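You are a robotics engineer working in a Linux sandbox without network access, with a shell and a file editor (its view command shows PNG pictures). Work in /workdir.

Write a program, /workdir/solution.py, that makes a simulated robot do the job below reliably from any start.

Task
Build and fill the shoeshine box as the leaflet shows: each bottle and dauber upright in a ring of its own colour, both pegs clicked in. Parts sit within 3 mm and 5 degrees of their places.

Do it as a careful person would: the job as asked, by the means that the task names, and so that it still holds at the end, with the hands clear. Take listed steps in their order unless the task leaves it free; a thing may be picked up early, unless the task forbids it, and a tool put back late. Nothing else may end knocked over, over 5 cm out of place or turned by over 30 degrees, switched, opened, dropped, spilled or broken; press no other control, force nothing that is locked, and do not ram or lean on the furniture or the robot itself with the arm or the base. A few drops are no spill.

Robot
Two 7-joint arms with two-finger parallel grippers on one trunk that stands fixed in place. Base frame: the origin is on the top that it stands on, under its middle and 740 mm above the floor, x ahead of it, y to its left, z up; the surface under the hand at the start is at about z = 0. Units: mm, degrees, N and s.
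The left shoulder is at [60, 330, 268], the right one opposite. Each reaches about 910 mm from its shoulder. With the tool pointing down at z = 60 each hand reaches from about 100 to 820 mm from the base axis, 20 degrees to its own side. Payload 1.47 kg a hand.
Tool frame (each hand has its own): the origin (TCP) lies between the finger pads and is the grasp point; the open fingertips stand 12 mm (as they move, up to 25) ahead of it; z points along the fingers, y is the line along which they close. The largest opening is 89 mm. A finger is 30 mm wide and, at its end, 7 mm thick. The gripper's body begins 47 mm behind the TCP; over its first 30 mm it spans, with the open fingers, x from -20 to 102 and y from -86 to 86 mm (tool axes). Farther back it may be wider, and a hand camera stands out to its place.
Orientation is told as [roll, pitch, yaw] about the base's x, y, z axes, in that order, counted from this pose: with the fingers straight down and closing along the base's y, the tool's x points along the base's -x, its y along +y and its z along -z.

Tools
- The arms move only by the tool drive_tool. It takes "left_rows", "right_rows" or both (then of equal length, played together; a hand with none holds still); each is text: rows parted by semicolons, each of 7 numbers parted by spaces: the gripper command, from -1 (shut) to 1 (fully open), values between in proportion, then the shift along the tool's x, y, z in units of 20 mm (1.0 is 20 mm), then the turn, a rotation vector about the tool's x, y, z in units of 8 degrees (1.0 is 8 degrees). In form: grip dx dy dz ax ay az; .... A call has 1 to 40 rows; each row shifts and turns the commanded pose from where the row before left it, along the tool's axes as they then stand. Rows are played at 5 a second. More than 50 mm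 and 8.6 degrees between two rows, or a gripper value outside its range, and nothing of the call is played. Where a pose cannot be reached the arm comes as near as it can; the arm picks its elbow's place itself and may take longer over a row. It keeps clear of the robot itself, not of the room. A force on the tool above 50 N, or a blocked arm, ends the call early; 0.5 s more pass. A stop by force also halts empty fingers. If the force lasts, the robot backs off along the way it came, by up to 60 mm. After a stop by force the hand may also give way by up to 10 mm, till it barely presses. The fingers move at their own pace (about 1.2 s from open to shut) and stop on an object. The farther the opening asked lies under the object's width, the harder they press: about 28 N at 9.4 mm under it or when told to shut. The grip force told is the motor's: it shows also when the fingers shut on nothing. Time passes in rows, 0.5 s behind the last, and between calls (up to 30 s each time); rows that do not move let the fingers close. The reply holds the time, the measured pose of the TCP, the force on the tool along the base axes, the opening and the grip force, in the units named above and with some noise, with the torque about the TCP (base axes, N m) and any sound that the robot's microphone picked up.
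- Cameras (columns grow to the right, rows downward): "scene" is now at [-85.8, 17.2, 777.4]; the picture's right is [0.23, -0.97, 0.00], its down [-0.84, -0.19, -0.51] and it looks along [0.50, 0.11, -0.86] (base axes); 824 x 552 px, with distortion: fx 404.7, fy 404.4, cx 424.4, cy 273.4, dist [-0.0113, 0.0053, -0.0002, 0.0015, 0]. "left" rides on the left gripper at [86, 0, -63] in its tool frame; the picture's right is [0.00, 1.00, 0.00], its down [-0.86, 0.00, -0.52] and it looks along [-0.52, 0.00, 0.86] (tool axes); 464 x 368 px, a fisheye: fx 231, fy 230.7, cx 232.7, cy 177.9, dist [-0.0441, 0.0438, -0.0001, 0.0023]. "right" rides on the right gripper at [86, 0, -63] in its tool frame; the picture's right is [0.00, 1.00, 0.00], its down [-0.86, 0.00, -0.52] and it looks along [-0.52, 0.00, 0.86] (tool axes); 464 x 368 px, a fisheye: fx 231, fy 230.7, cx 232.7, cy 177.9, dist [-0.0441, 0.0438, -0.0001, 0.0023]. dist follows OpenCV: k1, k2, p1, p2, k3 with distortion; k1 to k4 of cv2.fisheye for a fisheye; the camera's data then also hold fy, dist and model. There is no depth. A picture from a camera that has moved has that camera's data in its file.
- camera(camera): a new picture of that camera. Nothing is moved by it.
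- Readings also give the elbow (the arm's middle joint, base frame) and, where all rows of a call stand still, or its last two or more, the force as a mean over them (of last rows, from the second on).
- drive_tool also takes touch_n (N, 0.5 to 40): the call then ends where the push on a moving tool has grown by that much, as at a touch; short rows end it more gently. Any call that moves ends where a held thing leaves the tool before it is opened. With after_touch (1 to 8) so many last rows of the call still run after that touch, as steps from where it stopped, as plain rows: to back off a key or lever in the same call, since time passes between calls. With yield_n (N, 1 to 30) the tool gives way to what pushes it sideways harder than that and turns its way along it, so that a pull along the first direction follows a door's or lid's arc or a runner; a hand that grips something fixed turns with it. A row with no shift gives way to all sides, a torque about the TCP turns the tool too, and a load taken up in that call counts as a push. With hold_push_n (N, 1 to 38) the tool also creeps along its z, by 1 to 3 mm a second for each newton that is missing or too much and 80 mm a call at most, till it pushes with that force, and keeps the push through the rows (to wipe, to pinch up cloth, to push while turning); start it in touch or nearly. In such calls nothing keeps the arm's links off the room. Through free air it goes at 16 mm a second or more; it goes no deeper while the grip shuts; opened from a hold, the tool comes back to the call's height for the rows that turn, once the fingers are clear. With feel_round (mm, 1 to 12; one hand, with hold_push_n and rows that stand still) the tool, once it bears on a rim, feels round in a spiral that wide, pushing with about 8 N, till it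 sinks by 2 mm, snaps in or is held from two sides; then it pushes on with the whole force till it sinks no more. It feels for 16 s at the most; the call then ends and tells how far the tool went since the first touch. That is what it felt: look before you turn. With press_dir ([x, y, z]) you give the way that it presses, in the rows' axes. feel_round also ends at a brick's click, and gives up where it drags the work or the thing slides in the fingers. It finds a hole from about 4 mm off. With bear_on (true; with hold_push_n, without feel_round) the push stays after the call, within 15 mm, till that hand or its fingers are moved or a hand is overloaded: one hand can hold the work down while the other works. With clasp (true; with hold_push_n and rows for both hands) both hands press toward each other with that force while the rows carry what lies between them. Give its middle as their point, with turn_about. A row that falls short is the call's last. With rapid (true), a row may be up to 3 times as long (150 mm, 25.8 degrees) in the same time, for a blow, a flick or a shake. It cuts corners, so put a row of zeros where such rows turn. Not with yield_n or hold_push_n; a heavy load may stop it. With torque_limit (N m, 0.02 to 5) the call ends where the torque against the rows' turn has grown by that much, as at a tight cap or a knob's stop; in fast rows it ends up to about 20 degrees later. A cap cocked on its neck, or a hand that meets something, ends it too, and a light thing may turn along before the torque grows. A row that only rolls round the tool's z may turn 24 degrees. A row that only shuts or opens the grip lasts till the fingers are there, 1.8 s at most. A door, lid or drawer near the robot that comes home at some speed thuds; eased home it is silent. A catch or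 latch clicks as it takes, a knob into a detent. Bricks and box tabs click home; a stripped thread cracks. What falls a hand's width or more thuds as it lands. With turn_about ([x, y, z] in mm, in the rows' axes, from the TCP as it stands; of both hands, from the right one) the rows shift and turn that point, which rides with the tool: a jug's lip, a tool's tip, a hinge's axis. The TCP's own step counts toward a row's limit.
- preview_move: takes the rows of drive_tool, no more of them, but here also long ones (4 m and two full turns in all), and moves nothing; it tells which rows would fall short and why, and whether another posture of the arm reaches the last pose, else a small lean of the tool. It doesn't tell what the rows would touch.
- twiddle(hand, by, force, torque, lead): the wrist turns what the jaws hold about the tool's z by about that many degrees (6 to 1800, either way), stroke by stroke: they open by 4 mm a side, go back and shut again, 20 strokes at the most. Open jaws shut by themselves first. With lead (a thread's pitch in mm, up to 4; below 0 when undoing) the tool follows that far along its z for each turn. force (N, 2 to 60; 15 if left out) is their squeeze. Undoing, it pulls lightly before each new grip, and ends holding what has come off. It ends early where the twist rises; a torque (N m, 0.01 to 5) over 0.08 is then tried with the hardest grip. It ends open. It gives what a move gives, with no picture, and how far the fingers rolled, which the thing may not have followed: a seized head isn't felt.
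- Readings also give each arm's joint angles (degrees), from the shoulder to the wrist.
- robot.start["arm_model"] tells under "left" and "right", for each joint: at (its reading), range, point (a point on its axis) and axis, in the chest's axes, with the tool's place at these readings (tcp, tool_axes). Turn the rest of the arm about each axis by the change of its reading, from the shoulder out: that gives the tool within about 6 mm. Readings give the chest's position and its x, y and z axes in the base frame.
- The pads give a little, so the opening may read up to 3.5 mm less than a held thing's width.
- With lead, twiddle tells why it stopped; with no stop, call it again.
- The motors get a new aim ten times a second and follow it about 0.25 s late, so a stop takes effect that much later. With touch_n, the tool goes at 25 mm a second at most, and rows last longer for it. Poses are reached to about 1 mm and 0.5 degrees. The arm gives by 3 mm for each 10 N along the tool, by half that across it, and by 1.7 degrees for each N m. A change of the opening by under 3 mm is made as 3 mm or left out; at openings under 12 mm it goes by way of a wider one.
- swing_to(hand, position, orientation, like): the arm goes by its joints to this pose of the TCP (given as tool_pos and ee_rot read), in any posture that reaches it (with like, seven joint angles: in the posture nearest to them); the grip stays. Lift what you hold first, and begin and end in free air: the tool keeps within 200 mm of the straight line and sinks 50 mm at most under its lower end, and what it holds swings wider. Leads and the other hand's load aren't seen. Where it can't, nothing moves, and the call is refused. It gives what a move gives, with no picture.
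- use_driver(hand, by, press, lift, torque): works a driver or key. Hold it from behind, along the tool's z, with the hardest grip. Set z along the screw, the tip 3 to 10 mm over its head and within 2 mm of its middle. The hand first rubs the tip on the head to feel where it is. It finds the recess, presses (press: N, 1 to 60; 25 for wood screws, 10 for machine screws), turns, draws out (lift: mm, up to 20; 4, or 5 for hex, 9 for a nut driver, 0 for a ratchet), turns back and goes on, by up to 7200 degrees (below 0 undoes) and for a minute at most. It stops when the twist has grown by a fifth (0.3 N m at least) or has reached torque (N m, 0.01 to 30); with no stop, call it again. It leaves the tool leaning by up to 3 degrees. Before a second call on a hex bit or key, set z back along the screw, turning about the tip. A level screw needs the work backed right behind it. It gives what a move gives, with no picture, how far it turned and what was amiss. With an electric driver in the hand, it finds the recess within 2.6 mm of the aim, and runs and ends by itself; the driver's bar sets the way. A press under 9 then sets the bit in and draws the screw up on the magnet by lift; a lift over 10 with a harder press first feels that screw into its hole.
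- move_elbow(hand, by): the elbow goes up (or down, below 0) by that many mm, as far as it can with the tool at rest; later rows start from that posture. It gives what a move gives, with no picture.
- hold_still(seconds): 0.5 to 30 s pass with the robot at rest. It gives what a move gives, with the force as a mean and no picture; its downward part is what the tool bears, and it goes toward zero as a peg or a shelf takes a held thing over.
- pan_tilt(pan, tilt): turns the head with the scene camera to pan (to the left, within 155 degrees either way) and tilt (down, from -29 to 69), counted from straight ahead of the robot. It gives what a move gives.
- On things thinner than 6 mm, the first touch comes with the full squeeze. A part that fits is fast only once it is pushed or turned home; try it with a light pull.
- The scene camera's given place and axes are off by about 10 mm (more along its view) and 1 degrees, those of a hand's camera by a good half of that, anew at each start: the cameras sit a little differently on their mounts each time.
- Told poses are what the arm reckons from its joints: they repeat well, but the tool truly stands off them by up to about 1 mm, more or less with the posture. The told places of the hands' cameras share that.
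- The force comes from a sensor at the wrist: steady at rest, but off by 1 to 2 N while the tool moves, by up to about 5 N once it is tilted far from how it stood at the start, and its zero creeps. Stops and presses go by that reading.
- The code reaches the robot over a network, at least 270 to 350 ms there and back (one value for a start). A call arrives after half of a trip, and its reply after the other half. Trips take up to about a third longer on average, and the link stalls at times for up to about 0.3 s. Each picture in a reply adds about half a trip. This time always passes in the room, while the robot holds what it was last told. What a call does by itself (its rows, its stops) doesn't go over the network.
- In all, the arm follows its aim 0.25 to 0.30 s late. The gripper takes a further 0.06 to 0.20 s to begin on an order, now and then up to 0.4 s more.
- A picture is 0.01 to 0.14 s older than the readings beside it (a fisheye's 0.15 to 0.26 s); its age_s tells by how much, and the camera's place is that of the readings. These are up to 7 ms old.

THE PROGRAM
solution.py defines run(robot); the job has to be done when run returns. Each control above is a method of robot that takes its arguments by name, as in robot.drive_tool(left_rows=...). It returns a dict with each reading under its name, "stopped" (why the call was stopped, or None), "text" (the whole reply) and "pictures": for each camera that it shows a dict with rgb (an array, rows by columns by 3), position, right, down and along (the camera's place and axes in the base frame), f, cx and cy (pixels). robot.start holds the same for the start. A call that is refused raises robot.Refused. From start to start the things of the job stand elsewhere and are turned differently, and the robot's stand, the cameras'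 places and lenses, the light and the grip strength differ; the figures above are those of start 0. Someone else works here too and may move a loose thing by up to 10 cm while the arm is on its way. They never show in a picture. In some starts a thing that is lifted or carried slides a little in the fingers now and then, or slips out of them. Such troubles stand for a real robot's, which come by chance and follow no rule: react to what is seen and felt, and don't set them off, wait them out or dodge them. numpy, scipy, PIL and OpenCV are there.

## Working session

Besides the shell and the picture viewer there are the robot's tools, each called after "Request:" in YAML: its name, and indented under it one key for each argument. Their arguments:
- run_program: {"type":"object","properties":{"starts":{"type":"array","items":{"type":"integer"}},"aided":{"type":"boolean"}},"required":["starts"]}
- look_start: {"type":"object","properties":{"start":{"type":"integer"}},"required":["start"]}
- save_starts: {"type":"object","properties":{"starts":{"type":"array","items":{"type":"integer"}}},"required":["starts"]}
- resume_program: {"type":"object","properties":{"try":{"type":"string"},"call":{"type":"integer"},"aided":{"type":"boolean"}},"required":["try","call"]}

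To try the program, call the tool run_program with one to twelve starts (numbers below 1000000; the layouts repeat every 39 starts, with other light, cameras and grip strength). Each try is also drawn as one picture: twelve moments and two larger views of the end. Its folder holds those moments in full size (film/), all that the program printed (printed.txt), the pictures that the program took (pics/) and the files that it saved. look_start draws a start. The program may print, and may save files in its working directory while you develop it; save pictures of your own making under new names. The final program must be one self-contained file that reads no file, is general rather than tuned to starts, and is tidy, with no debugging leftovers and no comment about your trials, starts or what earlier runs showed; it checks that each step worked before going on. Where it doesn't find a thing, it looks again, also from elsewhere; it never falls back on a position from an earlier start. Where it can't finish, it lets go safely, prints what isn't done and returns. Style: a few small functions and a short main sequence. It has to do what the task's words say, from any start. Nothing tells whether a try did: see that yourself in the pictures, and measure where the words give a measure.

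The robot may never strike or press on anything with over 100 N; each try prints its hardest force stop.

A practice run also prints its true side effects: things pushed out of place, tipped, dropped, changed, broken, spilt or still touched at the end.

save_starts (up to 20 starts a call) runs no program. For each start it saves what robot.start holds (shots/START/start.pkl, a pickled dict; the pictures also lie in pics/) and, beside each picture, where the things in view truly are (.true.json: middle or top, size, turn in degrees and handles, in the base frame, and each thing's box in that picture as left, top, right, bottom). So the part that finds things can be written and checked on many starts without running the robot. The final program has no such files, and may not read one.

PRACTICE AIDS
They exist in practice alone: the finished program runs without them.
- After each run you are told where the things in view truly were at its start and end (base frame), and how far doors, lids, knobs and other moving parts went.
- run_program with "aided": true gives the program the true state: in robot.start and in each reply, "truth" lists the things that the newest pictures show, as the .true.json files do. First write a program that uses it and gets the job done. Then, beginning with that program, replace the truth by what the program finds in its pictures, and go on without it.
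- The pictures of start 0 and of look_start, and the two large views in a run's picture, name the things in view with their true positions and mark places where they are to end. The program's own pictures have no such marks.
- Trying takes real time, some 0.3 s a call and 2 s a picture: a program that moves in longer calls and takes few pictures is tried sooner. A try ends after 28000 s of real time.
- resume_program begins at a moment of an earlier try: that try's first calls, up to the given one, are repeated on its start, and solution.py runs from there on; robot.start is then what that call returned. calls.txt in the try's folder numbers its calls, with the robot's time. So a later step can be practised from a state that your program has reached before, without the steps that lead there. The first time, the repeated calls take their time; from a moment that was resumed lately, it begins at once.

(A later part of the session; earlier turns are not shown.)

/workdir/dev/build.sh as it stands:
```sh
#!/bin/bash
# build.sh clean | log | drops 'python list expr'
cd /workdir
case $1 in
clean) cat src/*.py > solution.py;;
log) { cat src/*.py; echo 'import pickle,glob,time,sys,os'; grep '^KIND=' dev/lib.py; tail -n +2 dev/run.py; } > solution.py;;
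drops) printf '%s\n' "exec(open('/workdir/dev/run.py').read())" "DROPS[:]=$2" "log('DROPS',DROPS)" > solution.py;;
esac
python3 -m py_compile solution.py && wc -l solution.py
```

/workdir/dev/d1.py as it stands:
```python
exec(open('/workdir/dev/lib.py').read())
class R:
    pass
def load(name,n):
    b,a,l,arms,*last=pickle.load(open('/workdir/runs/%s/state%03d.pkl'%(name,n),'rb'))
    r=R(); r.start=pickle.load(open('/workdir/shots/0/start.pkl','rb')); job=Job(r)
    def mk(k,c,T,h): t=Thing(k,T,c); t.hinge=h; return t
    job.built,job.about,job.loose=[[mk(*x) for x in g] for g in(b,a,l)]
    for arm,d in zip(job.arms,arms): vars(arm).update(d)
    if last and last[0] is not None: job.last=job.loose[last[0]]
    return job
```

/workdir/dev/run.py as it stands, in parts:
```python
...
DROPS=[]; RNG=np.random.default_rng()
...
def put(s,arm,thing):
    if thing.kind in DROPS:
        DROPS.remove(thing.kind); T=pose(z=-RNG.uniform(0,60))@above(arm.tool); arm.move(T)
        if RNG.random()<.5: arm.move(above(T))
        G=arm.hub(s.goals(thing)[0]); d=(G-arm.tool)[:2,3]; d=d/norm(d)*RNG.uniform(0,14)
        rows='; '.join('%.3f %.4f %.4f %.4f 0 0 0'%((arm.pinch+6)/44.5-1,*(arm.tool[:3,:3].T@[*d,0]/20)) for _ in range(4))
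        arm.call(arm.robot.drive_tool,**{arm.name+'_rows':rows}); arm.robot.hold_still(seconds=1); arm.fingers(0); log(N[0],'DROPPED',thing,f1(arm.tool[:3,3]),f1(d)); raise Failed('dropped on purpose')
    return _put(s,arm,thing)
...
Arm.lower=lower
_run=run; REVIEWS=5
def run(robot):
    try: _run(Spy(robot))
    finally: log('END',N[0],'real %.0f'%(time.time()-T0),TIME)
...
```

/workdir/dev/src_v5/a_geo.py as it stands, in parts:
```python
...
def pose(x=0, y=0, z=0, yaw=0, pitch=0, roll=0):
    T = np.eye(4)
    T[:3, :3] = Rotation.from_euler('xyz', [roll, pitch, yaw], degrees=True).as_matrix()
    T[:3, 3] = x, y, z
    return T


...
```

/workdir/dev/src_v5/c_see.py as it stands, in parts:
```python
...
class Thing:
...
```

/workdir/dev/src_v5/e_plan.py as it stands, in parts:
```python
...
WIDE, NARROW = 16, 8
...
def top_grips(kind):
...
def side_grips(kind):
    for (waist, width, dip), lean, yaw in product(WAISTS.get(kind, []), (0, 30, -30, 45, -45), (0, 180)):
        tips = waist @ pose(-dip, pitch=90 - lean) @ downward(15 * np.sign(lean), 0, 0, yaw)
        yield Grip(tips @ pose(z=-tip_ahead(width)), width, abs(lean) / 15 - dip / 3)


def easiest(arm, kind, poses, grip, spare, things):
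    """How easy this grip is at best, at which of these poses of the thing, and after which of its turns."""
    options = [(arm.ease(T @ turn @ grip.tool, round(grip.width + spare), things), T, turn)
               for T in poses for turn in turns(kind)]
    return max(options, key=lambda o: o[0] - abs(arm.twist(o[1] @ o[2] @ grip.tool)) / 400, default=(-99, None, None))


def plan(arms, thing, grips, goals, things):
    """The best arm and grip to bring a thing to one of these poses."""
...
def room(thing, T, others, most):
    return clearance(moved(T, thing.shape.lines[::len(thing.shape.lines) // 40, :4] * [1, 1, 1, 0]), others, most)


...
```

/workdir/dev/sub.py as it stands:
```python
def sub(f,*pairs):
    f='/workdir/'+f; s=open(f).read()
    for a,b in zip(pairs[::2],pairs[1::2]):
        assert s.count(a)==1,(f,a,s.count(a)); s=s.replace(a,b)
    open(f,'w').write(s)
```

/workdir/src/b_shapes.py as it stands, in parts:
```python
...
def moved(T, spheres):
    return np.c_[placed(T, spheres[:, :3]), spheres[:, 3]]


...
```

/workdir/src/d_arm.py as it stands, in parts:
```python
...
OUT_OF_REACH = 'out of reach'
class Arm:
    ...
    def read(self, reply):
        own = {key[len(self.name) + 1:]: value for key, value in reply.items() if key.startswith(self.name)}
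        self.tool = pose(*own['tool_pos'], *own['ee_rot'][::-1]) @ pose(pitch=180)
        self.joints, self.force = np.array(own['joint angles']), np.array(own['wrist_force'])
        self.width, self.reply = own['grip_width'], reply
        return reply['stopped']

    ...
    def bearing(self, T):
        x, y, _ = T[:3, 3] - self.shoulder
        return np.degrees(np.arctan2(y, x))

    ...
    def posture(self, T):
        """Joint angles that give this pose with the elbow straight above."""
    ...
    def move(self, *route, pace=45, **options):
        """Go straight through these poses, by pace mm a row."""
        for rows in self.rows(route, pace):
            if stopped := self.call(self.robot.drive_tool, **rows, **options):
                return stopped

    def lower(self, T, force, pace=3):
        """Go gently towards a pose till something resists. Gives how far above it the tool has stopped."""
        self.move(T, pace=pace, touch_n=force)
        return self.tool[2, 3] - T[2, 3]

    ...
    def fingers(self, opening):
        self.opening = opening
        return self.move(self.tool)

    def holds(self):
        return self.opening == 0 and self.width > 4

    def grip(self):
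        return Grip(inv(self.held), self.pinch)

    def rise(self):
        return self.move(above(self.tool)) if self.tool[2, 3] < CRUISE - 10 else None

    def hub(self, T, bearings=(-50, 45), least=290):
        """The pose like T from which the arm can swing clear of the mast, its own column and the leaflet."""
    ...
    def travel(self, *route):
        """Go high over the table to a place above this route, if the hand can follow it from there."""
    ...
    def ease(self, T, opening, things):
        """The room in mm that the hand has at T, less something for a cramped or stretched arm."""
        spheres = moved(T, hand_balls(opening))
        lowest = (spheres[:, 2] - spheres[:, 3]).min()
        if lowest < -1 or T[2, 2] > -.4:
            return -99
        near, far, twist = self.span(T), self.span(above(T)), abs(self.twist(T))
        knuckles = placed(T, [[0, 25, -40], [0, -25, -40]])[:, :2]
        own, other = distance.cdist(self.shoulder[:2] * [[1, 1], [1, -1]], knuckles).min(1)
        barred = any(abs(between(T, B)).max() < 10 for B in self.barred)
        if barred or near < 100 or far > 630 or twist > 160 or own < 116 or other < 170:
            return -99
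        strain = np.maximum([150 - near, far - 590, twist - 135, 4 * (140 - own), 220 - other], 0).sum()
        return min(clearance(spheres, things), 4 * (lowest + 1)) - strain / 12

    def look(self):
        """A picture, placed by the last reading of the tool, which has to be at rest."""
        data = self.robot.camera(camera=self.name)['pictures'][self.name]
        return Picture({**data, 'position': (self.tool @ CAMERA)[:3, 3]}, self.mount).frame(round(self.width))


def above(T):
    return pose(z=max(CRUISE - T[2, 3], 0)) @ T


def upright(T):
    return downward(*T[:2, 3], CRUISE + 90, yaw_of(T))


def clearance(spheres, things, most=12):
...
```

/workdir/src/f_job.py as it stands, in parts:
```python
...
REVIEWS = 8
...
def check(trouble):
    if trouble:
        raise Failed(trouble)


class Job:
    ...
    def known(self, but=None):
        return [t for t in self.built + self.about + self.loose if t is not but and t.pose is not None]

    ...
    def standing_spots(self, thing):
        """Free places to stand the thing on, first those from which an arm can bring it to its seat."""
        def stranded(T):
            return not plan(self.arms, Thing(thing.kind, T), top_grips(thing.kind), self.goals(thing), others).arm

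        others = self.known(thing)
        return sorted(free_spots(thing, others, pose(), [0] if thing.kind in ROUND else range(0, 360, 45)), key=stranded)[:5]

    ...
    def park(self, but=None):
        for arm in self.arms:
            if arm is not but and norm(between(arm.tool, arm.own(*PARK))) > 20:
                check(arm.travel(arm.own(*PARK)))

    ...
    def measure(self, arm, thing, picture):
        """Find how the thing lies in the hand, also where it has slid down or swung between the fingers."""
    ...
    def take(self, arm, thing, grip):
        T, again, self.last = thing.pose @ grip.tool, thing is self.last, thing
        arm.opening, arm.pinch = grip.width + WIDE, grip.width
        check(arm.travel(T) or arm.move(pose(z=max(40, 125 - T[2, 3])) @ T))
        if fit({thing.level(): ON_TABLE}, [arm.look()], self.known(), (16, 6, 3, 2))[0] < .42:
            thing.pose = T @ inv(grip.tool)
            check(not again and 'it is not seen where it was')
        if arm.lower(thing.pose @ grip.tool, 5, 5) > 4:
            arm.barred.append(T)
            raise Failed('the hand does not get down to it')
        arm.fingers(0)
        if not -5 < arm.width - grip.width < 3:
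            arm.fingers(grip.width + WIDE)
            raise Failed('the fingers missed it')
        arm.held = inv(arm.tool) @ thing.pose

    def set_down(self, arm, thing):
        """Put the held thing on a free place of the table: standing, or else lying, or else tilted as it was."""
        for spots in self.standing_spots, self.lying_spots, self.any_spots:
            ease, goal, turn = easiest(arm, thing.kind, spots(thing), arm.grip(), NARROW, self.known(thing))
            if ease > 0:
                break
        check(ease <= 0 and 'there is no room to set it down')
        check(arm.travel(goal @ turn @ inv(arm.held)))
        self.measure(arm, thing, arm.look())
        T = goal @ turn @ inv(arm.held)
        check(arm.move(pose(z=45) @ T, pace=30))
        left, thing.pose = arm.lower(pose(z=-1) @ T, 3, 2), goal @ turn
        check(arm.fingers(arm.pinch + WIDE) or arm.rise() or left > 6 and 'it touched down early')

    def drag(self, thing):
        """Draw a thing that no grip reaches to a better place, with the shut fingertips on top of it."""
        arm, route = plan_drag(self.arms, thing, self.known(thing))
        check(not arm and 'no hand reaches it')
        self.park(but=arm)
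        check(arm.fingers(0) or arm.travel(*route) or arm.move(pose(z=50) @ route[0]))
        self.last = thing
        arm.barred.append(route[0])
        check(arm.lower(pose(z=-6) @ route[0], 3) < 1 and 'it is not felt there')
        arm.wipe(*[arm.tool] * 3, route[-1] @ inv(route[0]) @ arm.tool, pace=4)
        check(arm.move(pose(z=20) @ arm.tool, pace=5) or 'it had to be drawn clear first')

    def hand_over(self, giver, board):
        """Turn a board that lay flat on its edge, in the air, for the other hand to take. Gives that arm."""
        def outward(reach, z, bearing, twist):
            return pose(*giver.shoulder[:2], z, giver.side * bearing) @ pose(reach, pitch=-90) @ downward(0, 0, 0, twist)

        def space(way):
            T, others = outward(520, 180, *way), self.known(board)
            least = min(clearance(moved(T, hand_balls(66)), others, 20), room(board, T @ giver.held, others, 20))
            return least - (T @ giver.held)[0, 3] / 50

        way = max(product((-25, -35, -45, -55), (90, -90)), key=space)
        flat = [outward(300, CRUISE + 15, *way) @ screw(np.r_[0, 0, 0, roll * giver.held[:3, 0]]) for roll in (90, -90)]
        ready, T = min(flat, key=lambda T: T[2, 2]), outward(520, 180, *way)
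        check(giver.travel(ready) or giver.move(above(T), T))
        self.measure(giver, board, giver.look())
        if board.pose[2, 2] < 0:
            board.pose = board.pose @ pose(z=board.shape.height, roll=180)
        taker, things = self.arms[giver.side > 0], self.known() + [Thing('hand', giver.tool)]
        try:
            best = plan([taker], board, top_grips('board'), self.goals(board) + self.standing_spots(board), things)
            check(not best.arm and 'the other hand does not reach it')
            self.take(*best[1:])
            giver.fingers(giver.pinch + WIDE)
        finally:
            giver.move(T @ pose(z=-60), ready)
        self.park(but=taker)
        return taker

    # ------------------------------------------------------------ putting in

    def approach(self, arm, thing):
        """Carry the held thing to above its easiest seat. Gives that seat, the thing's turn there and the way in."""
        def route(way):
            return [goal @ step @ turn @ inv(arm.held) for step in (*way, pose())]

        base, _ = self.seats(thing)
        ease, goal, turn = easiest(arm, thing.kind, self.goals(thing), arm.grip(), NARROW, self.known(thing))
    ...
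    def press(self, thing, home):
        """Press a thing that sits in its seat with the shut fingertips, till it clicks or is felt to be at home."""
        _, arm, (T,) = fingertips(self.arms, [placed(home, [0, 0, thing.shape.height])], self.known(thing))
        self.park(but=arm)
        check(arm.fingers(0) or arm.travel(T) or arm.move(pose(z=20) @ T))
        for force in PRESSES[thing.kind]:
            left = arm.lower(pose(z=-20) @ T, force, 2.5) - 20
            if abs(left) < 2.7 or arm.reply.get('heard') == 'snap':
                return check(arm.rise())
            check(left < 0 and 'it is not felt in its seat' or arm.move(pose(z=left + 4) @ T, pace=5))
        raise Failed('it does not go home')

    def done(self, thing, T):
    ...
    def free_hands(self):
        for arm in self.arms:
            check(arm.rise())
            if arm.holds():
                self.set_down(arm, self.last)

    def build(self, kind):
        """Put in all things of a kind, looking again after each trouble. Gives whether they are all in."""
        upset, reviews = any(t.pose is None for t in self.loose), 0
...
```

```bash
cd /workdir; cat > dev/t3.py <<'E'
exec(open('/workdir/dev/sub.py').read())
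import re
sub('src/d_arm.py',
"""    def lower(self, T, force, pace=3):""","""    def lower(self, T, force, pace=3, via=()):""",
"self.move(T, pace=pace, touch_n=force)","self.move(*via, T, pace=pace, touch_n=force)",
"return self.move(above(self.tool)) if","return self.move(backed(self.tool), above(backed(self.tool))) if",
"""def upright(T):""",'''def backed(T):
    """The pose from which the open fingers come down to T, within the plane between them."""
    up = np.cross(T[:3, 1], np.cross([0, 0, 1], T[:3, 1]))
    return pose(*30 * up / norm(up)) @ T


def upright(T):''')
sub('src/e_plan.py',
"""    return clearance(moved(T, thing.shape.lines[::len(thing.shape.lines) // 40, :4] * [1, 1, 1, 0]), others, most)
""","""    edges = thing.shape.lines[::len(thing.shape.lines) // 40, :4] * [1, 1, 1, 0]
    return clearance(moved(T, np.vstack([edges, edges * [1, 0, 0, 0] + [0, 0, thing.shape.height / 2, 0]])), others, most)
""")
s=open('/workdir/src/f_job.py').read()
old=s[s.index("    def hand_over("):s.index("    # ------------------------------------------------------------ putting in")]
sub('src/f_job.py',old,'''    def hand_over(self, giver, board):
        """Tilt a board that lay flat, high over the table, for the other hand to take by its upper edge. Gives that arm."""
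        offers = [pose(380, 0, 210, roll=45 * giver.side) @ pose(pitch=flip) @ pose(z=-25) for flip in (0, 180)]
        check(not self.carry(giver, board, offers) and 'it cannot be handed over')
        check(giver.move(board.pose @ inv(giver.held)))
        if board.pose[2, 2] < 0:
            board.pose = board.pose @ pose(z=board.shape.height, roll=180)
        taker, things = self.arms[giver.side > 0], self.known() + [Thing('hand', giver.tool)]
        best = plan([taker], board, top_grips('board'), self.goals(board) + self.standing_spots(board), things)
        check(not best.arm and 'the other hand does not reach it')
        self.take(*best[1:])
        giver.fingers(giver.pinch + WIDE)
        self.park(but=taker)
        return taker

''',
s[s.index("    def set_down("):s.index("    def drag(")],'''    def carry(self, arm, thing, places):
        """Bring the held thing to above the easiest of these places, and count it as there. Gives whether one is in reach."""
        ease, goal, turn = easiest(arm, thing.kind, places, arm.grip(), NARROW, self.known(thing))
        if ease <= 0:
            return False
        trouble = arm.travel(goal @ turn @ inv(arm.held))
        if trouble == OUT_OF_REACH:
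            return self.carry(arm, thing, places)
        check(trouble)
        self.measure(arm, thing, arm.look())
        thing.pose = goal @ turn
        return True

    def set_down(self, arm, thing):
        """Put the held thing on a free place of the table: standing, or else lying, or else tilted as it was."""
        there = any(self.carry(arm, thing, spots(thing)) for spots in (self.standing_spots, self.lying_spots, self.any_spots))
        check(not there and 'there is no room to set it down')
        T = thing.pose @ inv(arm.held)
        check(arm.move(pose(z=45) @ T, pace=30))
        left = arm.lower(pose(z=-1) @ T, 3, 2)
        check(arm.fingers(arm.pinch + WIDE) or arm.rise() or left > 6 and 'it touched down early')

''',
"check(arm.travel(T) or arm.move(pose(z=max(40, 125 - T[2, 3])) @ T))","check(arm.travel(backed(T), T) or arm.move(pose(z=max(10, 95 - T[2, 3])) @ backed(T)))",
"        if arm.lower(thing.pose @ grip.tool, 5, 5) > 4:","        if arm.lower(thing.pose @ grip.tool, 5, 5, [backed(thing.pose @ grip.tool)]) > 4:",
"""            check(arm.rise())
            if arm.holds():
                self.set_down(arm, self.last)
""","""            if arm.holds():
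                self.park(but=arm)
                self.set_down(arm, self.last)
            check(arm.rise())
""")
E
python3 dev/t3.py; cat > dev/t1.py <<'E'
exec(open('/workdir/dev/d1.py').read())
job=load('035_start146',218); b=[t for t in job.loose if t.kind=='board'][0]; b.pose=pose(300,-200)@FALLEN['board']; others=job.known(b)
goals=job.goals(b)+job.standing_spots(b)
for giver in job.arms:
  taker=job.arms[giver.side>0]
  for k,g in enumerate(side_grips('board')):
    if k//10 in (1,3): continue
    offers = [pose(380, 0, 210, roll=45 * giver.side) @ pose(pitch=flip) @ pose(z=-25) for flip in (0, 180)]
    e,T,turn=easiest(giver,'board',offers,g,NARROW,others); P=T@turn; tool=P@g.tool
    if P[2,2]<0: P=P@pose(z=50,roll=180)
    t=Thing('board',P); p=plan([taker],t,top_grips('board'),goals,others+[Thing('hand',tool)])
    print(giver.name,k,'e%.0f'%e,tool[:3,3].round(),giver.posture(tool).round(),giver.posture(giver.hub(tool))[4:].round(),'| %.0f'%p.worth,*([(P@p.grip.tool)[:3,3].round(),taker.posture(P@p.grip.tool).round()[3:]] if p.arm else []))
E
python3 dev/t1.py | head -20
```

```text
left 0 e12 [300.  15. 225.] [ 42. -30.   0. 157.  62.  37.  -5.] [49. 47. 10.] | 14 [380. -16. 226.] [144.  62.  43. -13.]
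left 1 e12 [460.  15. 225.] [ 25.  -2.   0. 130.  60.  48. -15.] [51. 59. -5.] | 14 [380. -16. 226.] [144.  62.  43. -13.]
left 2 e12 [301.  18. 228.] [ 41. -33.   0. 174. -33. -14.  90.] [-6.  7. 70.] | 14 [380. -16. 226.] [144.  62.  43. -13.]
left 3 e12 [459.  18. 228.] [ 18.  19.   0. 102.  47.  86. -11.] [45. 94. -8.] | 14 [380. -16. 226.] [144.  62.  43. -13.]
left 4 e12 [299.  18. 228.] [ 26.  -8.   0. 136.  52.  76. -11.] [50. 85. -2.] | 9 [470. -16. 226.] [128.  59.  49. -15.]
left 5 e12 [461.  18. 228.] [ 43.  -8.   0. 138. 110.   7. -51.] [47. 11. 11.] | 10 [350. -18. 228.] [157.  72.  17. -11.]
left 6 e12 [294.  17. 227.] [  53.  -36.    0.  164. -113.   16.  178.] [-74.  15. 136.] | 14 [380. -16. 226.] [144.  62.  43. -13.]
left 7 e12 [466.  17. 227.] [ 17.  35.   0.  82.  45. 105.  -8.] [ 43. 109.  -8.] | 14 [380. -16. 226.] [144.  62.  43. -13.]
left 8 e12 [306.  17. 227.] [ 24.   7.   0. 122.  48.  92. -13.] [ 48. 100.  -5.] | -6 [472. -20. 230.] [ 99.  47.  87. -10.]
left 9 e12 [454.  17. 227.] [ 43.  -3.   0. 158.  12. -35.  49.] [-56. -12. 104.] | 9 [320. -18. 228.] [ 162.   69.   13. -184.]
left 20 e12 [268.  15. 225.] [ 47. -36.   0. 162.  61.  34.   1.] [47. 45. 16.] | 14 [380. -16. 226.] [144.  62.  43. -13.]
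left 21 e12 [492.  15. 225.] [ 23.   4.   0. 123.  59.  49. -15.] [50. 61. -7.] | 14 [380. -16. 226.] [144.  62.  43. -13.]
left 22 e12 [269.  18. 228.] [ 40. -39.   0. 172. -64. -10. 121.] [-17.  12.  83.] | 14 [380. -16. 226.] [144.  62.  43. -13.]
left 23 e12 [491.  18. 228.] [ 16.  25.   0.  94.  47.  89. -10.] [44. 95. -9.] | 14 [380. -16. 226.] [144.  62.  43. -13.]
left 24 e12 [267.  18. 228.] [ 29. -13.   0. 141.  54.  75. -10.] [51. 83. -1.] | 10 [440. -16. 226.] [ 133.   60.   47. -195.]
left 25 e12 [493.  18. 228.] [ 40.  -4.   0. 134. 104.   9. -48.] [51. 13.  5.] | 13 [380. -16. 226.] [ 144.   62.   43. -193.]
left 26 e11 [262.  17. 227.] [  60.  -42.    0.  169. -100.   22.  169.] [-69.  24. 136.] | 14 [380. -16. 226.] [144.  62.  43. -13.]
left 27 e11 [262.  17. 227.] [  60.  -42.    0.  169. -101.   22.  -11.] [-69.  24. -44.] | 14 [380. -16. 226.] [144.  62.  43. -13.]
left 28 e12 [274.  17. 227.] [ 26.   2.   0. 128.  49.  90. -12.] [49. 98. -4.] | 8 [470. -18. 228.] [115.  52.  68. -12.]
left 29 e12 [486.  17. 227.] [ 38.   1.   0. 153.   4. -34.  53.] [-15. -11.  68.] | 10 [350. -18. 228.] [157.  72.  17. -11.]
```

```bash
cd /workdir; cat > dev/t3.py <<'E'
exec(open('/workdir/dev/sub.py').read())
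sub('src/d_arm.py',
"""        strain = np.maximum([150 - near, far - 590, twist - 135, 4 * (140 - own), 220 - other], 0).sum()
""","""        outward = T[:3, 2] @ pose(yaw=self.bearing(T))[:3, 0]
        strain = np.maximum([150 - near, far - 590, twist - 135, 4 * (140 - own), 220 - other, 50 * (outward - .55)], 0).sum()
""")
sub('src/f_job.py',"offers = [pose(380, 0, 210,","offers = [pose(410, 0, 210,")
E
python3 dev/t3.py; sed -i 's/pose(380, 0, 210/pose(410, 0, 210/' dev/t1.py; python3 dev/t1.py | head -20 | cut -c1-130; cat dev/p1.py | head -30
```

```text
left 0 e12 [330.  15. 225.] [ 37. -24.   0. 152.  62.  39.  -9.] [51. 49.  6.] | 14 [410. -16. 226.] [139.  61.  45. -14.]
left 1 e12 [490.  15. 225.] [ 24.   3.   0. 124.  59.  49. -15.] [50. 61. -7.] | 14 [410. -16. 226.] [139.  61.  45. -14.]
left 2 e11 [331.  18. 228.] [ 35. -26.   0. 169. -43. -19.  94.] [ 8.  4. 55.] | 14 [410. -16. 226.] [139.  61.  45. -14.]
left 3 e12 [489.  18. 228.] [ 16.  25.   0.  94.  47.  88. -10.] [44. 95. -9.] | 14 [410. -16. 226.] [139.  61.  45. -14.]
left 4 e12 [329.  18. 228.] [ 24.  -3.   0. 130.  51.  78. -12.] [49. 86. -3.] | 8 [500. -18. 228.] [108.  51.  70. -12.]
left 5 e11 [491.  18. 228.] [ 40.  -4.   0. 134. 104.   9. -48.] [51. 13.  5.] | 10 [380. -18. 228.] [152.  73.  20. -16.]
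left 6 e11 [324.  17. 227.] [  48.  -30.    0.  159. -125.   13.  187.] [-81.   8. 140.] | 14 [410. -16. 226.] [139.  61.  45. -14
left 7 e11 [324.  17. 227.] [  48.  -30.    0.  159. -125.   13.    7.] [-81.   7. -40.] | 14 [410. -16. 226.] [139.  61.  45. -14
left 8 e12 [336.  17. 227.] [ 22.  12.   0. 116.  47.  94. -12.] [ 48. 102.  -5.] | -6 [502. -20. 230.] [90. 46. 90. -9.]
left 9 e11 [484.  17. 227.] [ 38.   1.   0. 153.   4. -34.  53.] [-17. -11.  70.] | 8 [350. -18. 228.] [ 157.   72.   17. -191.]
left 20 e12 [298.  15. 225.] [ 42. -30.   0. 157.  62.  37.  -5.] [49. 47. 10.] | 14 [410. -16. 226.] [139.  61.  45. -14.]
left 21 e12 [522.  15. 225.] [ 22.   8.   0. 117.  57.  51. -15.] [50. 63. -9.] | 14 [410. -16. 226.] [139.  61.  45. -14.]
left 22 e11 [299.  18. 228.] [ 41. -34.   0. 174. -36. -14.  92.] [-6.  7. 70.] | 14 [410. -16. 226.] [139.  61.  45. -14.]
left 23 e11 [299.  18. 228.] [ 41. -34.   0. 174. -35. -14. -88.] [  -6.    7. -110.] | 14 [410. -16. 226.] [139.  61.  45. -14.]
left 24 e12 [297.  18. 228.] [ 26.  -8.   0. 136.  52.  76. -11.] [50. 85. -2.] | 9 [470. -18. 228.] [115.  52.  68. -12.]
left 25 e11 [523.  18. 228.] [ 37.   0.   0. 130.  99.  11. -45.] [54. 16.  1.] | 12 [410. -16. 226.] [ 139.   61.   45. -194.]
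left 26 e11 [292.  17. 227.] [  53.  -36.    0.  164. -113.   17.  177.] [-73.  15. 136.] | 14 [410. -16. 226.] [139.  61.  45. -1
left 27 e11 [292.  17. 227.] [  53.  -36.    0.  164. -113.   17.   -3.] [-73.  15. -44.] | 14 [410. -16. 226.] [139.  61.  45. -1
left 28 e12 [304.  17. 227.] [ 24.   6.   0. 122.  48.  92. -13.] [ 48. 100.  -5.] | 8 [500. -18. 228.] [108.  51.  70. -12.]
left 29 e11 [516.  17. 227.] [ 33.   5.   0. 148.  -3. -33.  56.] [ 12. -11.  44.] | 9 [380. -18. 228.] [152.  73.  20. -16.]
exec(open('/workdir/dev/lib.py').read())
class Fake: pass
def fake_job(i):
    r=Fake(); r.start=pickle.load(open(f'/workdir/shots/{i}/start.pkl','rb')); job=Job(r); T=layout(i)
    job.built=[t for t in T if t.kind=='frame']; job.loose=[t for t in T if t.kind!='frame']; job.about=[Thing('rack',t.pose) for t in T if t.kind=='board']
    for t in job.loose:
        if t.kind=='peg': t.pose=pose(*t.pose[:2,3])
    job.s=''; job.park=lambda but=None:None
    def take(arm,thing,grip):
        T=thing.pose@grip.tool; arm.held,arm.pinch=inv(grip.tool),grip.width; job.e=arm.ease(T,round(grip.width+WIDE),job.known(thing)); job.g=grip; job.T=T
    def note(arm,thing,w,e,tag):
        lean=np.degrees(np.arcsin(-job.T[2,0])); own=norm(placed(job.T,[[0,25,-40],[0,-25,-40]])[:,:2]-arm.shoulder[:2],axis=1).min()
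        if tag or min(e,job.e)<6 or abs(lean)>20 or own<135: job.s+=' %s%s%s:%.0f,%.0f'%(tag,thing.kind[:3],arm.name[0].upper(),job.e,e)+('/l%.0f'%lean if abs(lean)>1 else '')+('/o%.0f'%abs(job.g.tool[0,3]) if thing.kind=='board' and abs(job.g.tool[0,3])>15 else '')+('/r%.0f'%own if own<135 else '')
    def put(arm,thing):
        e,G,turn=easiest(arm,thing.kind,job.goals(thing),arm.grip(),NARROW,job.known(thing)); note(arm,thing,0,e,''); job.done(thing,G@turn)
    def set_down(arm,thing):
        for spots in job.standing_spots,job.lying_spots:
            e,G,turn=easiest(arm,thing.kind,spots(thing),arm.grip(),NARROW,job.known(thing))
            if e>0: break
        note(arm,thing,0,e,'RELAY-'); thing.pose=G@turn
    job.take,job.put,job.set_down=take,put,set_down
    return job
if __name__=='__main__':
  for i in map(int,sys.argv[1:]) if sys.argv[1:] else range(39):
    job=fake_job(i); t0=time.time()
    for k in('board','plate','bottle','dauber','bar','peg','rest'):
        for n in range(10):
            todo=[t for t in job.loose if t.kind==k]
            if not todo: break
            try: job.advance(todo)
```

```bash
cd /workdir; sed -i 's/offers = \[pose(410, 0, 210,/offers = [pose(390, 0, 210,/' src/f_job.py; cat > dev/t3.py <<'E'
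exec(open('/workdir/dev/sub.py').read())
sub('dev/run.py',"""    if thing.kind in DROPS:
        DROPS.remove(thing.kind); T=""","""    key=thing.kind+('2' if thing.kind not in DROPS and any(t.kind==thing.kind for t in s.built) else '')
    if key in DROPS:
        DROPS.remove(key); T=""","_run=run; REVIEWS=5\n","""_run=run; REVIEWS=5; ONLY=[]
_build=Job.build
Job.build=lambda s,kind: (not ONLY or kind in ONLY) and _build(s,kind)
""")
E
python3 dev/t3.py; dev/build.sh drops "['board','board2']"; echo "ONLY[:]=['board']; REVIEWS=6" >> solution.py
```

```text
3 solution.py
```

Request:
run_program:
  starts: [123,129,146,158,161,164,167,170]
  aided: true

```text
start 123: the program ran to its end; ended at 591 s after 285 calls; force stops 0; side effects: none; picture: runs/038_start123/film.png
truly, at the start (base frame, mm): shoeshine frame middle [231.0, -157.0, 75.0], turned 177.0 degrees; side board middle [240.0, -440.0, 31.0], turned -90.0 degrees; side board middle [290.0, -440.0, 31.0], turned -90.0 degrees; cream bottle middle [102.0, 120.0, 44.0], turned 19.0 degrees; cream dauber middle [111.0, 54.0, 43.0], turned -57.0 degrees; cream bottle middle [472.0, 0.0, 44.0], turned -21.0 degrees; cream dauber middle [423.0, -63.0, 43.0], turned -63.0 degrees; cream bottle middle [340.0, 158.0, 44.0], turned -6.0 degrees; cream dauber middle [212.0, 398.0, 43.0], turned -36.0 degrees; cream bottle middle [252.0, 62.0, 44.0], turned 116.0 degrees; cream dauber middle [265.0, 123.0, 43.0], turned -28.0 degrees; hole plate middle [383.0, 286.0, 16.0], turned 12.0 degrees; top bar middle [362.0, -461.0, 19.0], turned -98.0 degrees; footrest middle [604.0, -425.0, 14.0], turned 168.0 degrees; lock peg middle [587.0, -555.0, 21.0], turned 28.0 degrees; lock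 peg middle [118.0, -474.0, 21.0], turned -111.0 degrees
truly, at the end (base frame, mm): shoeshine frame middle [233.0, -157.0, 75.0], turned 177.0 degrees; side board middle [229.0, -225.0, 38.0], turned -3.0 degrees; side board middle [236.0, -90.0, 38.0], turned -3.0 degrees; cream bottle middle [102.0, 120.0, 44.0], turned 19.0 degrees; cream dauber middle [111.0, 54.0, 43.0], turned -57.0 degrees; cream bottle middle [472.0, 0.0, 44.0], turned -21.0 degrees; cream dauber middle [423.0, -63.0, 43.0], turned -63.0 degrees; cream bottle middle [340.0, 158.0, 44.0], turned -6.0 degrees; cream dauber middle [212.0, 398.0, 43.0], turned -36.0 degrees; cream bottle middle [252.0, 62.0, 44.0], turned 116.0 degrees; cream dauber middle [265.0, 123.0, 43.0], turned -28.0 degrees; hole plate middle [383.0, 286.0, 16.0], turned 12.0 degrees; top bar middle [390.0, -395.0, 19.0], turned -97.0 degrees; footrest middle [604.0, -425.0, 14.0], turned 168.0 degrees; lock peg middle [587.0, -555.0, 21.0], turned 28.0 degrees; lock peg middle [118.0, -474.0, 21.0], turned -111.0 degrees
board: dropped on purpose
board: dropped on purpose
not done: plate, rest, bar, black bottle, brown bottle, red bottle, blue bottle, black dauber, brown dauber, red dauber, blue dauber, peg, peg

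start 129: the program ran to its end; ended at 1285 s after 600 calls; force stops 0; side effects: none; picture: runs/038_start129/film.png
truly, at the start (base frame, mm): shoeshine frame middle [365.0, 28.0, 75.0], turned 99.0 degrees; side board middle [190.0, -340.0, 31.0], turned -90.0 degrees; side board middle [240.0, -340.0, 31.0], turned -90.0 degrees; cream bottle middle [217.0, 350.0, 44.0], turned -113.0 degrees; cream dauber middle [163.0, 19.0, 43.0], turned -105.0 degrees; cream bottle middle [165.0, 343.0, 44.0], turned 70.0 degrees; cream dauber middle [256.0, 253.0, 43.0], turned 36.0 degrees; cream bottle middle [197.0, 443.0, 44.0], turned -40.0 degrees; cream dauber middle [69.0, 167.0, 43.0], turned 113.0 degrees; cream bottle middle [80.0, 76.0, 44.0], turned 9.0 degrees; cream dauber middle [318.0, 446.0, 43.0], turned 95.0 degrees; hole plate middle [458.0, 316.0, 16.0], turned -157.0 degrees; top bar middle [300.0, -418.0, 19.0], turned -93.0 degrees; footrest middle [476.0, -295.0, 14.0], turned 180.0 degrees; lock peg middle [427.0, -381.0, 21.0], turned 83.0 degrees; lock peg middle [627.0, -339.0, 21.0], turned 114.0 degrees
truly, at the end (base frame, mm): shoeshine frame middle [366.0, 28.0, 75.0], turned 99.0 degrees; side board middle [298.0, 16.0, 38.0], turned -80.0 degrees; side board middle [432.0, 39.0, 38.0], turned -81.0 degrees; cream bottle middle [217.0, 350.0, 44.0], turned -113.0 degrees; cream dauber middle [163.0, 19.0, 43.0], turned -105.0 degrees; cream bottle middle [165.0, 343.0, 44.0], turned 70.0 degrees; cream dauber middle [256.0, 253.0, 43.0], turned 36.0 degrees; cream bottle middle [197.0, 443.0, 44.0], turned -40.0 degrees; cream dauber middle [69.0, 167.0, 43.0], turned 113.0 degrees; cream bottle middle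 [80.0, 76.0, 44.0], turned 9.0 degrees; cream dauber middle [318.0, 446.0, 43.0], turned 95.0 degrees; hole plate middle [458.0, 316.0, 16.0], turned -157.0 degrees; top bar middle [300.0, -418.0, 19.0], turned -93.0 degrees; footrest middle [476.0, -295.0, 14.0], turned 180.0 degrees; lock peg middle [427.0, -381.0, 21.0], turned 83.0 degrees; lock peg middle [627.0, -339.0, 21.0], turned 114.0 degrees
board: dropped on purpose
board: the fingers missed it
board: the fingers missed it
board: dropped on purpose
board: the box is not seen
not done: plate, rest, bar, black bottle, brown bottle, red bottle, blue bottle, black dauber, brown dauber, red dauber, blue dauber, peg, peg

start 146: the program ran to its end; ended at 716 s after 351 calls; force stops 0; side effects: none; picture: runs/038_start146/film.png
truly, at the start (base frame, mm): shoeshine frame middle [274.0, 43.0, 75.0], turned -84.0 degrees; side board middle [190.0, -290.0, 31.0], turned -90.0 degrees; side board middle [240.0, -290.0, 31.0], turned -90.0 degrees; cream bottle middle [187.0, 354.0, 44.0], turned 54.0 degrees; cream dauber middle [413.0, 201.0, 43.0], turned -71.0 degrees; cream bottle middle [120.0, 69.0, 44.0], turned -22.0 degrees; cream dauber middle [277.0, 394.0, 43.0], turned 28.0 degrees; cream bottle middle [302.0, 568.0, 44.0], turned 96.0 degrees; cream dauber middle [348.0, 415.0, 43.0], turned 114.0 degrees; cream bottle middle [412.0, 130.0, 44.0], turned 72.0 degrees; cream dauber middle [303.0, 338.0, 43.0], turned 4.0 degrees; hole plate middle [499.0, 408.0, 16.0], turned -110.0 degrees; top bar middle [293.0, -331.0, 19.0], turned -92.0 degrees; footrest middle [377.0, -244.0, 14.0], turned -94.0 degrees; lock peg middle [536.0, -277.0, 21.0], turned 29.0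 degrees; lock peg middle [472.0, -284.0, 21.0], turned -169.0 degrees
truly, at the end (base frame, mm): shoeshine frame middle [271.0, 42.0, 75.0], turned -84.0 degrees; side board middle [204.0, 34.0, 38.0], turned 96.0 degrees; side board middle [339.0, 48.0, 38.0], turned -84.0 degrees; cream bottle middle [187.0, 354.0, 44.0], turned 54.0 degrees; cream dauber middle [413.0, 201.0, 43.0], turned -71.0 degrees; cream bottle middle [120.0, 69.0, 44.0], turned -22.0 degrees; cream bottle middle [302.0, 568.0, 44.0], turned 96.0 degrees; cream dauber middle [348.0, 415.0, 43.0], turned 114.0 degrees; cream bottle middle [412.0, 130.0, 44.0], turned 72.0 degrees; cream dauber middle [303.0, 338.0, 43.0], turned 4.0 degrees; hole plate middle [499.0, 408.0, 16.0], turned -110.0 degrees; top bar middle [293.0, -331.0, 19.0], turned -92.0 degrees; footrest middle [377.0, -244.0, 14.0], turned -94.0 degrees; lock peg middle [536.0, -277.0, 21.0], turned 29.0 degrees; lock peg middle [472.0, -284.0, 21.0], turned -169.0 degrees
board: dropped on purpose
board: dropped on purpose
board: out of reach
not done: plate, rest, bar, black bottle, brown bottle, red bottle, blue bottle, black dauber, brown dauber, red dauber, blue dauber, peg, peg

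start 158: the program ran to its end; ended at 549 s after 272 calls; force stops 0; side effects: none; picture: runs/038_start158/film.png
truly, at the start (base frame, mm): shoeshine frame middle [222.0, 41.0, 75.0], turned 6.0 degrees; side board middle [240.0, -340.0, 31.0], turned -90.0 degrees; side board middle [290.0, -340.0, 31.0], turned -90.0 degrees; cream bottle middle [262.0, 345.0, 44.0], turned -8.0 degrees; cream dauber middle [327.0, 400.0, 43.0], turned 104.0 degrees; cream bottle middle [262.0, 412.0, 44.0], turned -159.0 degrees; cream dauber middle [420.0, 168.0, 43.0], turned 95.0 degrees; cream bottle middle [354.0, 200.0, 44.0], turned -97.0 degrees; cream dauber middle [139.0, 413.0, 43.0], turned 142.0 degrees; cream bottle middle [197.0, 362.0, 44.0], turned -108.0 degrees; cream dauber middle [127.0, 185.0, 43.0], turned -20.0 degrees; hole plate middle [535.0, 308.0, 16.0], turned 26.0 degrees; top bar middle [375.0, -368.0, 19.0], turned -88.0 degrees; footrest middle [460.0, -260.0, 14.0], turned -92.0 degrees; lock peg middle [543.0, -493.0, 21.0], turned -32.0 degrees; lock peg middle [485.0, -539.0, 21.0], turned 35.0 degrees
truly, at the end (base frame, mm): shoeshine frame middle [222.0, 42.0, 75.0], turned 6.0 degrees; side board middle [215.0, 109.0, 38.0], turned -174.0 degrees; side board middle [228.0, -25.0, 38.0], turned 6.0 degrees; cream bottle middle [262.0, 345.0, 44.0], turned -8.0 degrees; cream dauber middle [327.0, 400.0, 43.0], turned 104.0 degrees; cream bottle middle [262.0, 412.0, 44.0], turned -159.0 degrees; cream dauber middle [420.0, 168.0, 43.0], turned 95.0 degrees; cream bottle middle [354.0, 200.0, 44.0], turned -97.0 degrees; cream dauber middle [139.0, 413.0, 43.0], turned 142.0 degrees; cream bottle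 middle [197.0, 362.0, 44.0], turned -108.0 degrees; cream dauber middle [127.0, 185.0, 43.0], turned -20.0 degrees; hole plate middle [535.0, 308.0, 16.0], turned 26.0 degrees; top bar middle [375.0, -368.0, 19.0], turned -88.0 degrees; footrest middle [460.0, -260.0, 14.0], turned -92.0 degrees; lock peg middle [543.0, -493.0, 21.0], turned -32.0 degrees; lock peg middle [485.0, -539.0, 21.0], turned 35.0 degrees
board: dropped on purpose
board: dropped on purpose
not done: plate, rest, bar, black bottle, brown bottle, red bottle, blue bottle, black dauber, brown dauber, red dauber, blue dauber, peg, peg

start 161: the program ran to its end; ended at 1232 s after 550 calls; force stops 0; side effects: none; picture: runs/038_start161/film.png
truly, at the start (base frame, mm): shoeshine frame middle [311.0, -129.0, 75.0], turned -84.0 degrees; side board middle [240.0, -440.0, 31.0], turned -90.0 degrees; side board middle [290.0, -440.0, 31.0], turned -90.0 degrees; cream bottle middle [254.0, 129.0, 44.0], turned -110.0 degrees; cream dauber middle [198.0, 73.0, 43.0], turned 87.0 degrees; cream bottle middle [118.0, -119.0, 44.0], turned 53.0 degrees; cream dauber middle [217.0, 398.0, 43.0], turned 129.0 degrees; cream bottle middle [174.0, -18.0, 44.0], turned -79.0 degrees; cream dauber middle [291.0, 233.0, 43.0], turned -119.0 degrees; cream bottle middle [141.0, 249.0, 44.0], turned -12.0 degrees; cream dauber middle [102.0, 82.0, 43.0], turned -167.0 degrees; hole plate middle [487.0, 210.0, 16.0], turned 10.0 degrees; top bar middle [344.0, -482.0, 19.0], turned -94.0 degrees; footrest middle [530.0, -438.0, 14.0], turned 180.0 degrees; lock peg middle [529.0, -161.0, 21.0], turned -145.0 degrees; lock peg middle [527.0, -249.0, 21.0], turned -129.0 degrees
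truly, at the end (base frame, mm): shoeshine frame middle [312.0, -129.0, 75.0], turned -84.0 degrees; side board middle [380.0, -121.0, 38.0], turned -84.0 degrees; side board middle [245.0, -136.0, 38.0], turned -84.0 degrees; cream bottle middle [254.0, 129.0, 44.0], turned -110.0 degrees; cream dauber middle [198.0, 73.0, 43.0], turned 87.0 degrees; cream bottle middle [118.0, -119.0, 44.0], turned 53.0 degrees; cream bottle middle [174.0, -18.0, 44.0], turned -79.0 degrees; cream dauber middle [291.0, 233.0, 43.0], turned -119.0 degrees; cream bottle middle [141.0, 249.0, 44.0], turned -12.0 degrees; cream dauber middle [102.0, 82.0, 43.0], turned -167.0 degrees; hole plate middle [487.0, 210.0, 16.0], turned 10.0 degrees; top bar middle [340.0, -482.0, 19.0], turned -91.0 degrees; footrest middle [530.0, -438.0, 14.0], turned 180.0 degrees; lock peg middle [529.0, -161.0, 21.0], turned -145.0 degrees; lock peg middle [527.0, -249.0, 21.0], turned -129.0 degrees
board: dropped on purpose
board: the fingers missed it
board: it had to be drawn clear first
board: dropped on purpose
not done: plate, rest, bar, black bottle, brown bottle, red bottle, blue bottle, black dauber, brown dauber, red dauber, blue dauber, peg, peg

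start 164: the program ran to its end; ended at 684 s after 324 calls; force stops 0; side effects: none; picture: runs/038_start164/film.png
truly, at the start (base frame, mm): shoeshine frame middle [235.0, -67.0, 75.0], turned 176.0 degrees; side board middle [240.0, -340.0, 31.0], turned -90.0 degrees; side board middle [290.0, -340.0, 31.0], turned -90.0 degrees; cream bottle middle [299.0, 314.0, 44.0], turned 132.0 degrees; cream dauber middle [504.0, 103.0, 43.0], turned 11.0 degrees; cream bottle middle [564.0, 287.0, 44.0], turned 103.0 degrees; cream dauber middle [334.0, 95.0, 43.0], turned 156.0 degrees; cream bottle middle [136.0, 228.0, 44.0], turned 160.0 degrees; cream dauber middle [99.0, 119.0, 43.0], turned 98.0 degrees; cream bottle middle [211.0, 96.0, 44.0], turned -93.0 degrees; cream dauber middle [416.0, 455.0, 43.0], turned 165.0 degrees; hole plate middle [435.0, 280.0, 16.0], turned -90.0 degrees; top bar middle [346.0, -370.0, 19.0], turned -87.0 degrees; footrest middle [440.0, -304.0, 14.0], turned -87.0 degrees; lock peg middle [543.0, -475.0, 21.0], turned 53.0 degrees; lock peg middle [470.0, -500.0, 21.0], turned -132.0 degrees
truly, at the end (base frame, mm): shoeshine frame middle [234.0, -68.0, 75.0], turned 176.0 degrees; side board middle [239.0, 0.0, 38.0], turned 176.0 degrees; side board middle [230.0, -135.0, 38.0], turned -4.0 degrees; cream bottle middle [299.0, 314.0, 44.0], turned 132.0 degrees; cream dauber middle [504.0, 103.0, 43.0], turned 11.0 degrees; cream bottle middle [564.0, 287.0, 44.0], turned 103.0 degrees; cream dauber middle [305.0, 203.0, 12.0], turned 144.0 degrees; cream bottle middle [136.0, 228.0, 44.0], turned 160.0 degrees; cream dauber middle [99.0, 119.0, 43.0], turned 98.0 degrees; cream bottle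 middle [211.0, 96.0, 44.0], turned -93.0 degrees; cream dauber middle [416.0, 455.0, 43.0], turned 165.0 degrees; hole plate middle [435.0, 280.0, 16.0], turned -90.0 degrees; top bar middle [346.0, -370.0, 19.0], turned -87.0 degrees; footrest middle [440.0, -304.0, 14.0], turned -87.0 degrees; lock peg middle [543.0, -475.0, 21.0], turned 53.0 degrees; lock peg middle [470.0, -500.0, 21.0], turned -132.0 degrees
board: dropped on purpose
board: dropped on purpose
not done: plate, rest, bar, black bottle, brown bottle, red bottle, blue bottle, black dauber, brown dauber, red dauber, blue dauber, peg, peg

start 167: the program ran to its end; ended at 547 s after 266 calls; force stops 0; side effects: none; picture: runs/038_start167/film.png
truly, at the start (base frame, mm): shoeshine frame middle [326.0, 29.0, 75.0], turned -3.0 degrees; side board middle [190.0, -290.0, 31.0], turned -90.0 degrees; side board middle [240.0, -290.0, 31.0], turned -90.0 degrees; cream bottle middle [243.0, 547.0, 44.0], turned -119.0 degrees; cream dauber middle [85.0, 423.0, 43.0], turned 131.0 degrees; cream bottle middle [314.0, 178.0, 44.0], turned 22.0 degrees; cream dauber middle [401.0, 440.0, 43.0], turned 155.0 degrees; cream bottle middle [249.0, 356.0, 44.0], turned 92.0 degrees; cream dauber middle [102.0, 119.0, 43.0], turned 6.0 degrees; cream bottle middle [67.0, 215.0, 44.0], turned -95.0 degrees; cream dauber middle [148.0, 445.0, 43.0], turned -134.0 degrees; hole plate middle [498.0, 336.0, 16.0], turned -179.0 degrees; top bar middle [314.0, -246.0, 19.0], turned -95.0 degrees; footrest middle [496.0, -265.0, 14.0], turned -166.0 degrees; lock peg middle [394.0, -477.0, 21.0], turned 74.0 degrees; lock peg middle [540.0, -412.0, 21.0], turned 95.0 degrees
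truly, at the end (base frame, mm): shoeshine frame middle [327.0, 30.0, 75.0], turned -3.0 degrees; side board middle [331.0, 97.0, 38.0], turned -3.0 degrees; side board middle [323.0, -38.0, 38.0], turned -3.0 degrees; cream bottle middle [243.0, 547.0, 44.0], turned -119.0 degrees; cream dauber middle [85.0, 423.0, 43.0], turned 131.0 degrees; cream bottle middle [314.0, 178.0, 44.0], turned 22.0 degrees; cream dauber middle [401.0, 440.0, 43.0], turned 155.0 degrees; cream bottle middle [249.0, 356.0, 44.0], turned 92.0 degrees; cream dauber middle [102.0, 119.0, 43.0], turned 6.0 degrees; cream bottle middle [67.0, 215.0, 44.0], turned -95.0 degrees; cream dauber middle [148.0, 445.0, 43.0], turned -134.0 degrees; hole plate middle [498.0, 336.0, 16.0], turned -179.0 degrees; top bar middle [314.0, -246.0, 19.0], turned -95.0 degrees; footrest middle [496.0, -265.0, 14.0], turned -166.0 degrees; lock peg middle [394.0, -477.0, 21.0], turned 74.0 degrees; lock peg middle [540.0, -412.0, 21.0], turned 95.0 degrees
board: dropped on purpose
board: dropped on purpose
not done: plate, rest, bar, black bottle, brown bottle, red bottle, blue bottle, black dauber, brown dauber, red dauber, blue dauber, peg, peg

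start 170: the program ran to its end; ended at 542 s after 270 calls; force stops 0; side effects: none; picture: runs/038_start170/film.png
truly, at the start (base frame, mm): shoeshine frame middle [290.0, 115.0, 75.0], turned -88.0 degrees; side board middle [190.0, -190.0, 31.0], turned -90.0 degrees; side board middle [240.0, -190.0, 31.0], turned -90.0 degrees; cream bottle middle [251.0, 432.0, 44.0], turned -79.0 degrees; cream dauber middle [106.0, 215.0, 43.0], turned -128.0 degrees; cream bottle middle [132.0, 38.0, 44.0], turned -121.0 degrees; cream dauber middle [253.0, 532.0, 43.0], turned 64.0 degrees; cream bottle middle [19.0, 555.0, 44.0], turned 5.0 degrees; cream dauber middle [201.0, 517.0, 43.0], turned -77.0 degrees; cream bottle middle [425.0, 34.0, 44.0], turned 172.0 degrees; cream dauber middle [124.0, 477.0, 43.0], turned 150.0 degrees; hole plate middle [390.0, 436.0, 16.0], turned -94.0 degrees; top bar middle [319.0, -196.0, 19.0], turned -91.0 degrees; footrest middle [469.0, -175.0, 14.0], turned -17.0 degrees; lock peg middle [269.0, -170.0, 21.0], turned -79.0 degrees; lock peg middle [417.0, -444.0, 21.0], turned -73.0 degrees
truly, at the end (base frame, mm): shoeshine frame middle [290.0, 115.0, 75.0], turned -88.0 degrees; side board middle [222.0, 113.0, 38.0], turned 92.0 degrees; side board middle [358.0, 117.0, 38.0], turned -88.0 degrees; cream bottle middle [251.0, 432.0, 44.0], turned -79.0 degrees; cream dauber middle [106.0, 215.0, 43.0], turned -128.0 degrees; cream bottle middle [132.0, 38.0, 44.0], turned -121.0 degrees; cream dauber middle [253.0, 532.0, 43.0], turned 64.0 degrees; cream bottle middle [19.0, 555.0, 44.0], turned 5.0 degrees; cream dauber middle [201.0, 517.0, 43.0], turned -77.0 degrees; cream bottle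 middle [425.0, 34.0, 44.0], turned 172.0 degrees; cream dauber middle [124.0, 477.0, 43.0], turned 150.0 degrees; hole plate middle [390.0, 436.0, 16.0], turned -94.0 degrees; top bar middle [319.0, -196.0, 19.0], turned -91.0 degrees; footrest middle [469.0, -175.0, 14.0], turned -17.0 degrees; lock peg middle [269.0, -170.0, 21.0], turned -79.0 degrees; lock peg middle [417.0, -444.0, 21.0], turned -73.0 degrees
board: dropped on purpose
board: dropped on purpose
not done: plate, rest, bar, black bottle, brown bottle, red bottle, blue bottle, black dauber, brown dauber, red dauber, blue dauber, peg, peg
```

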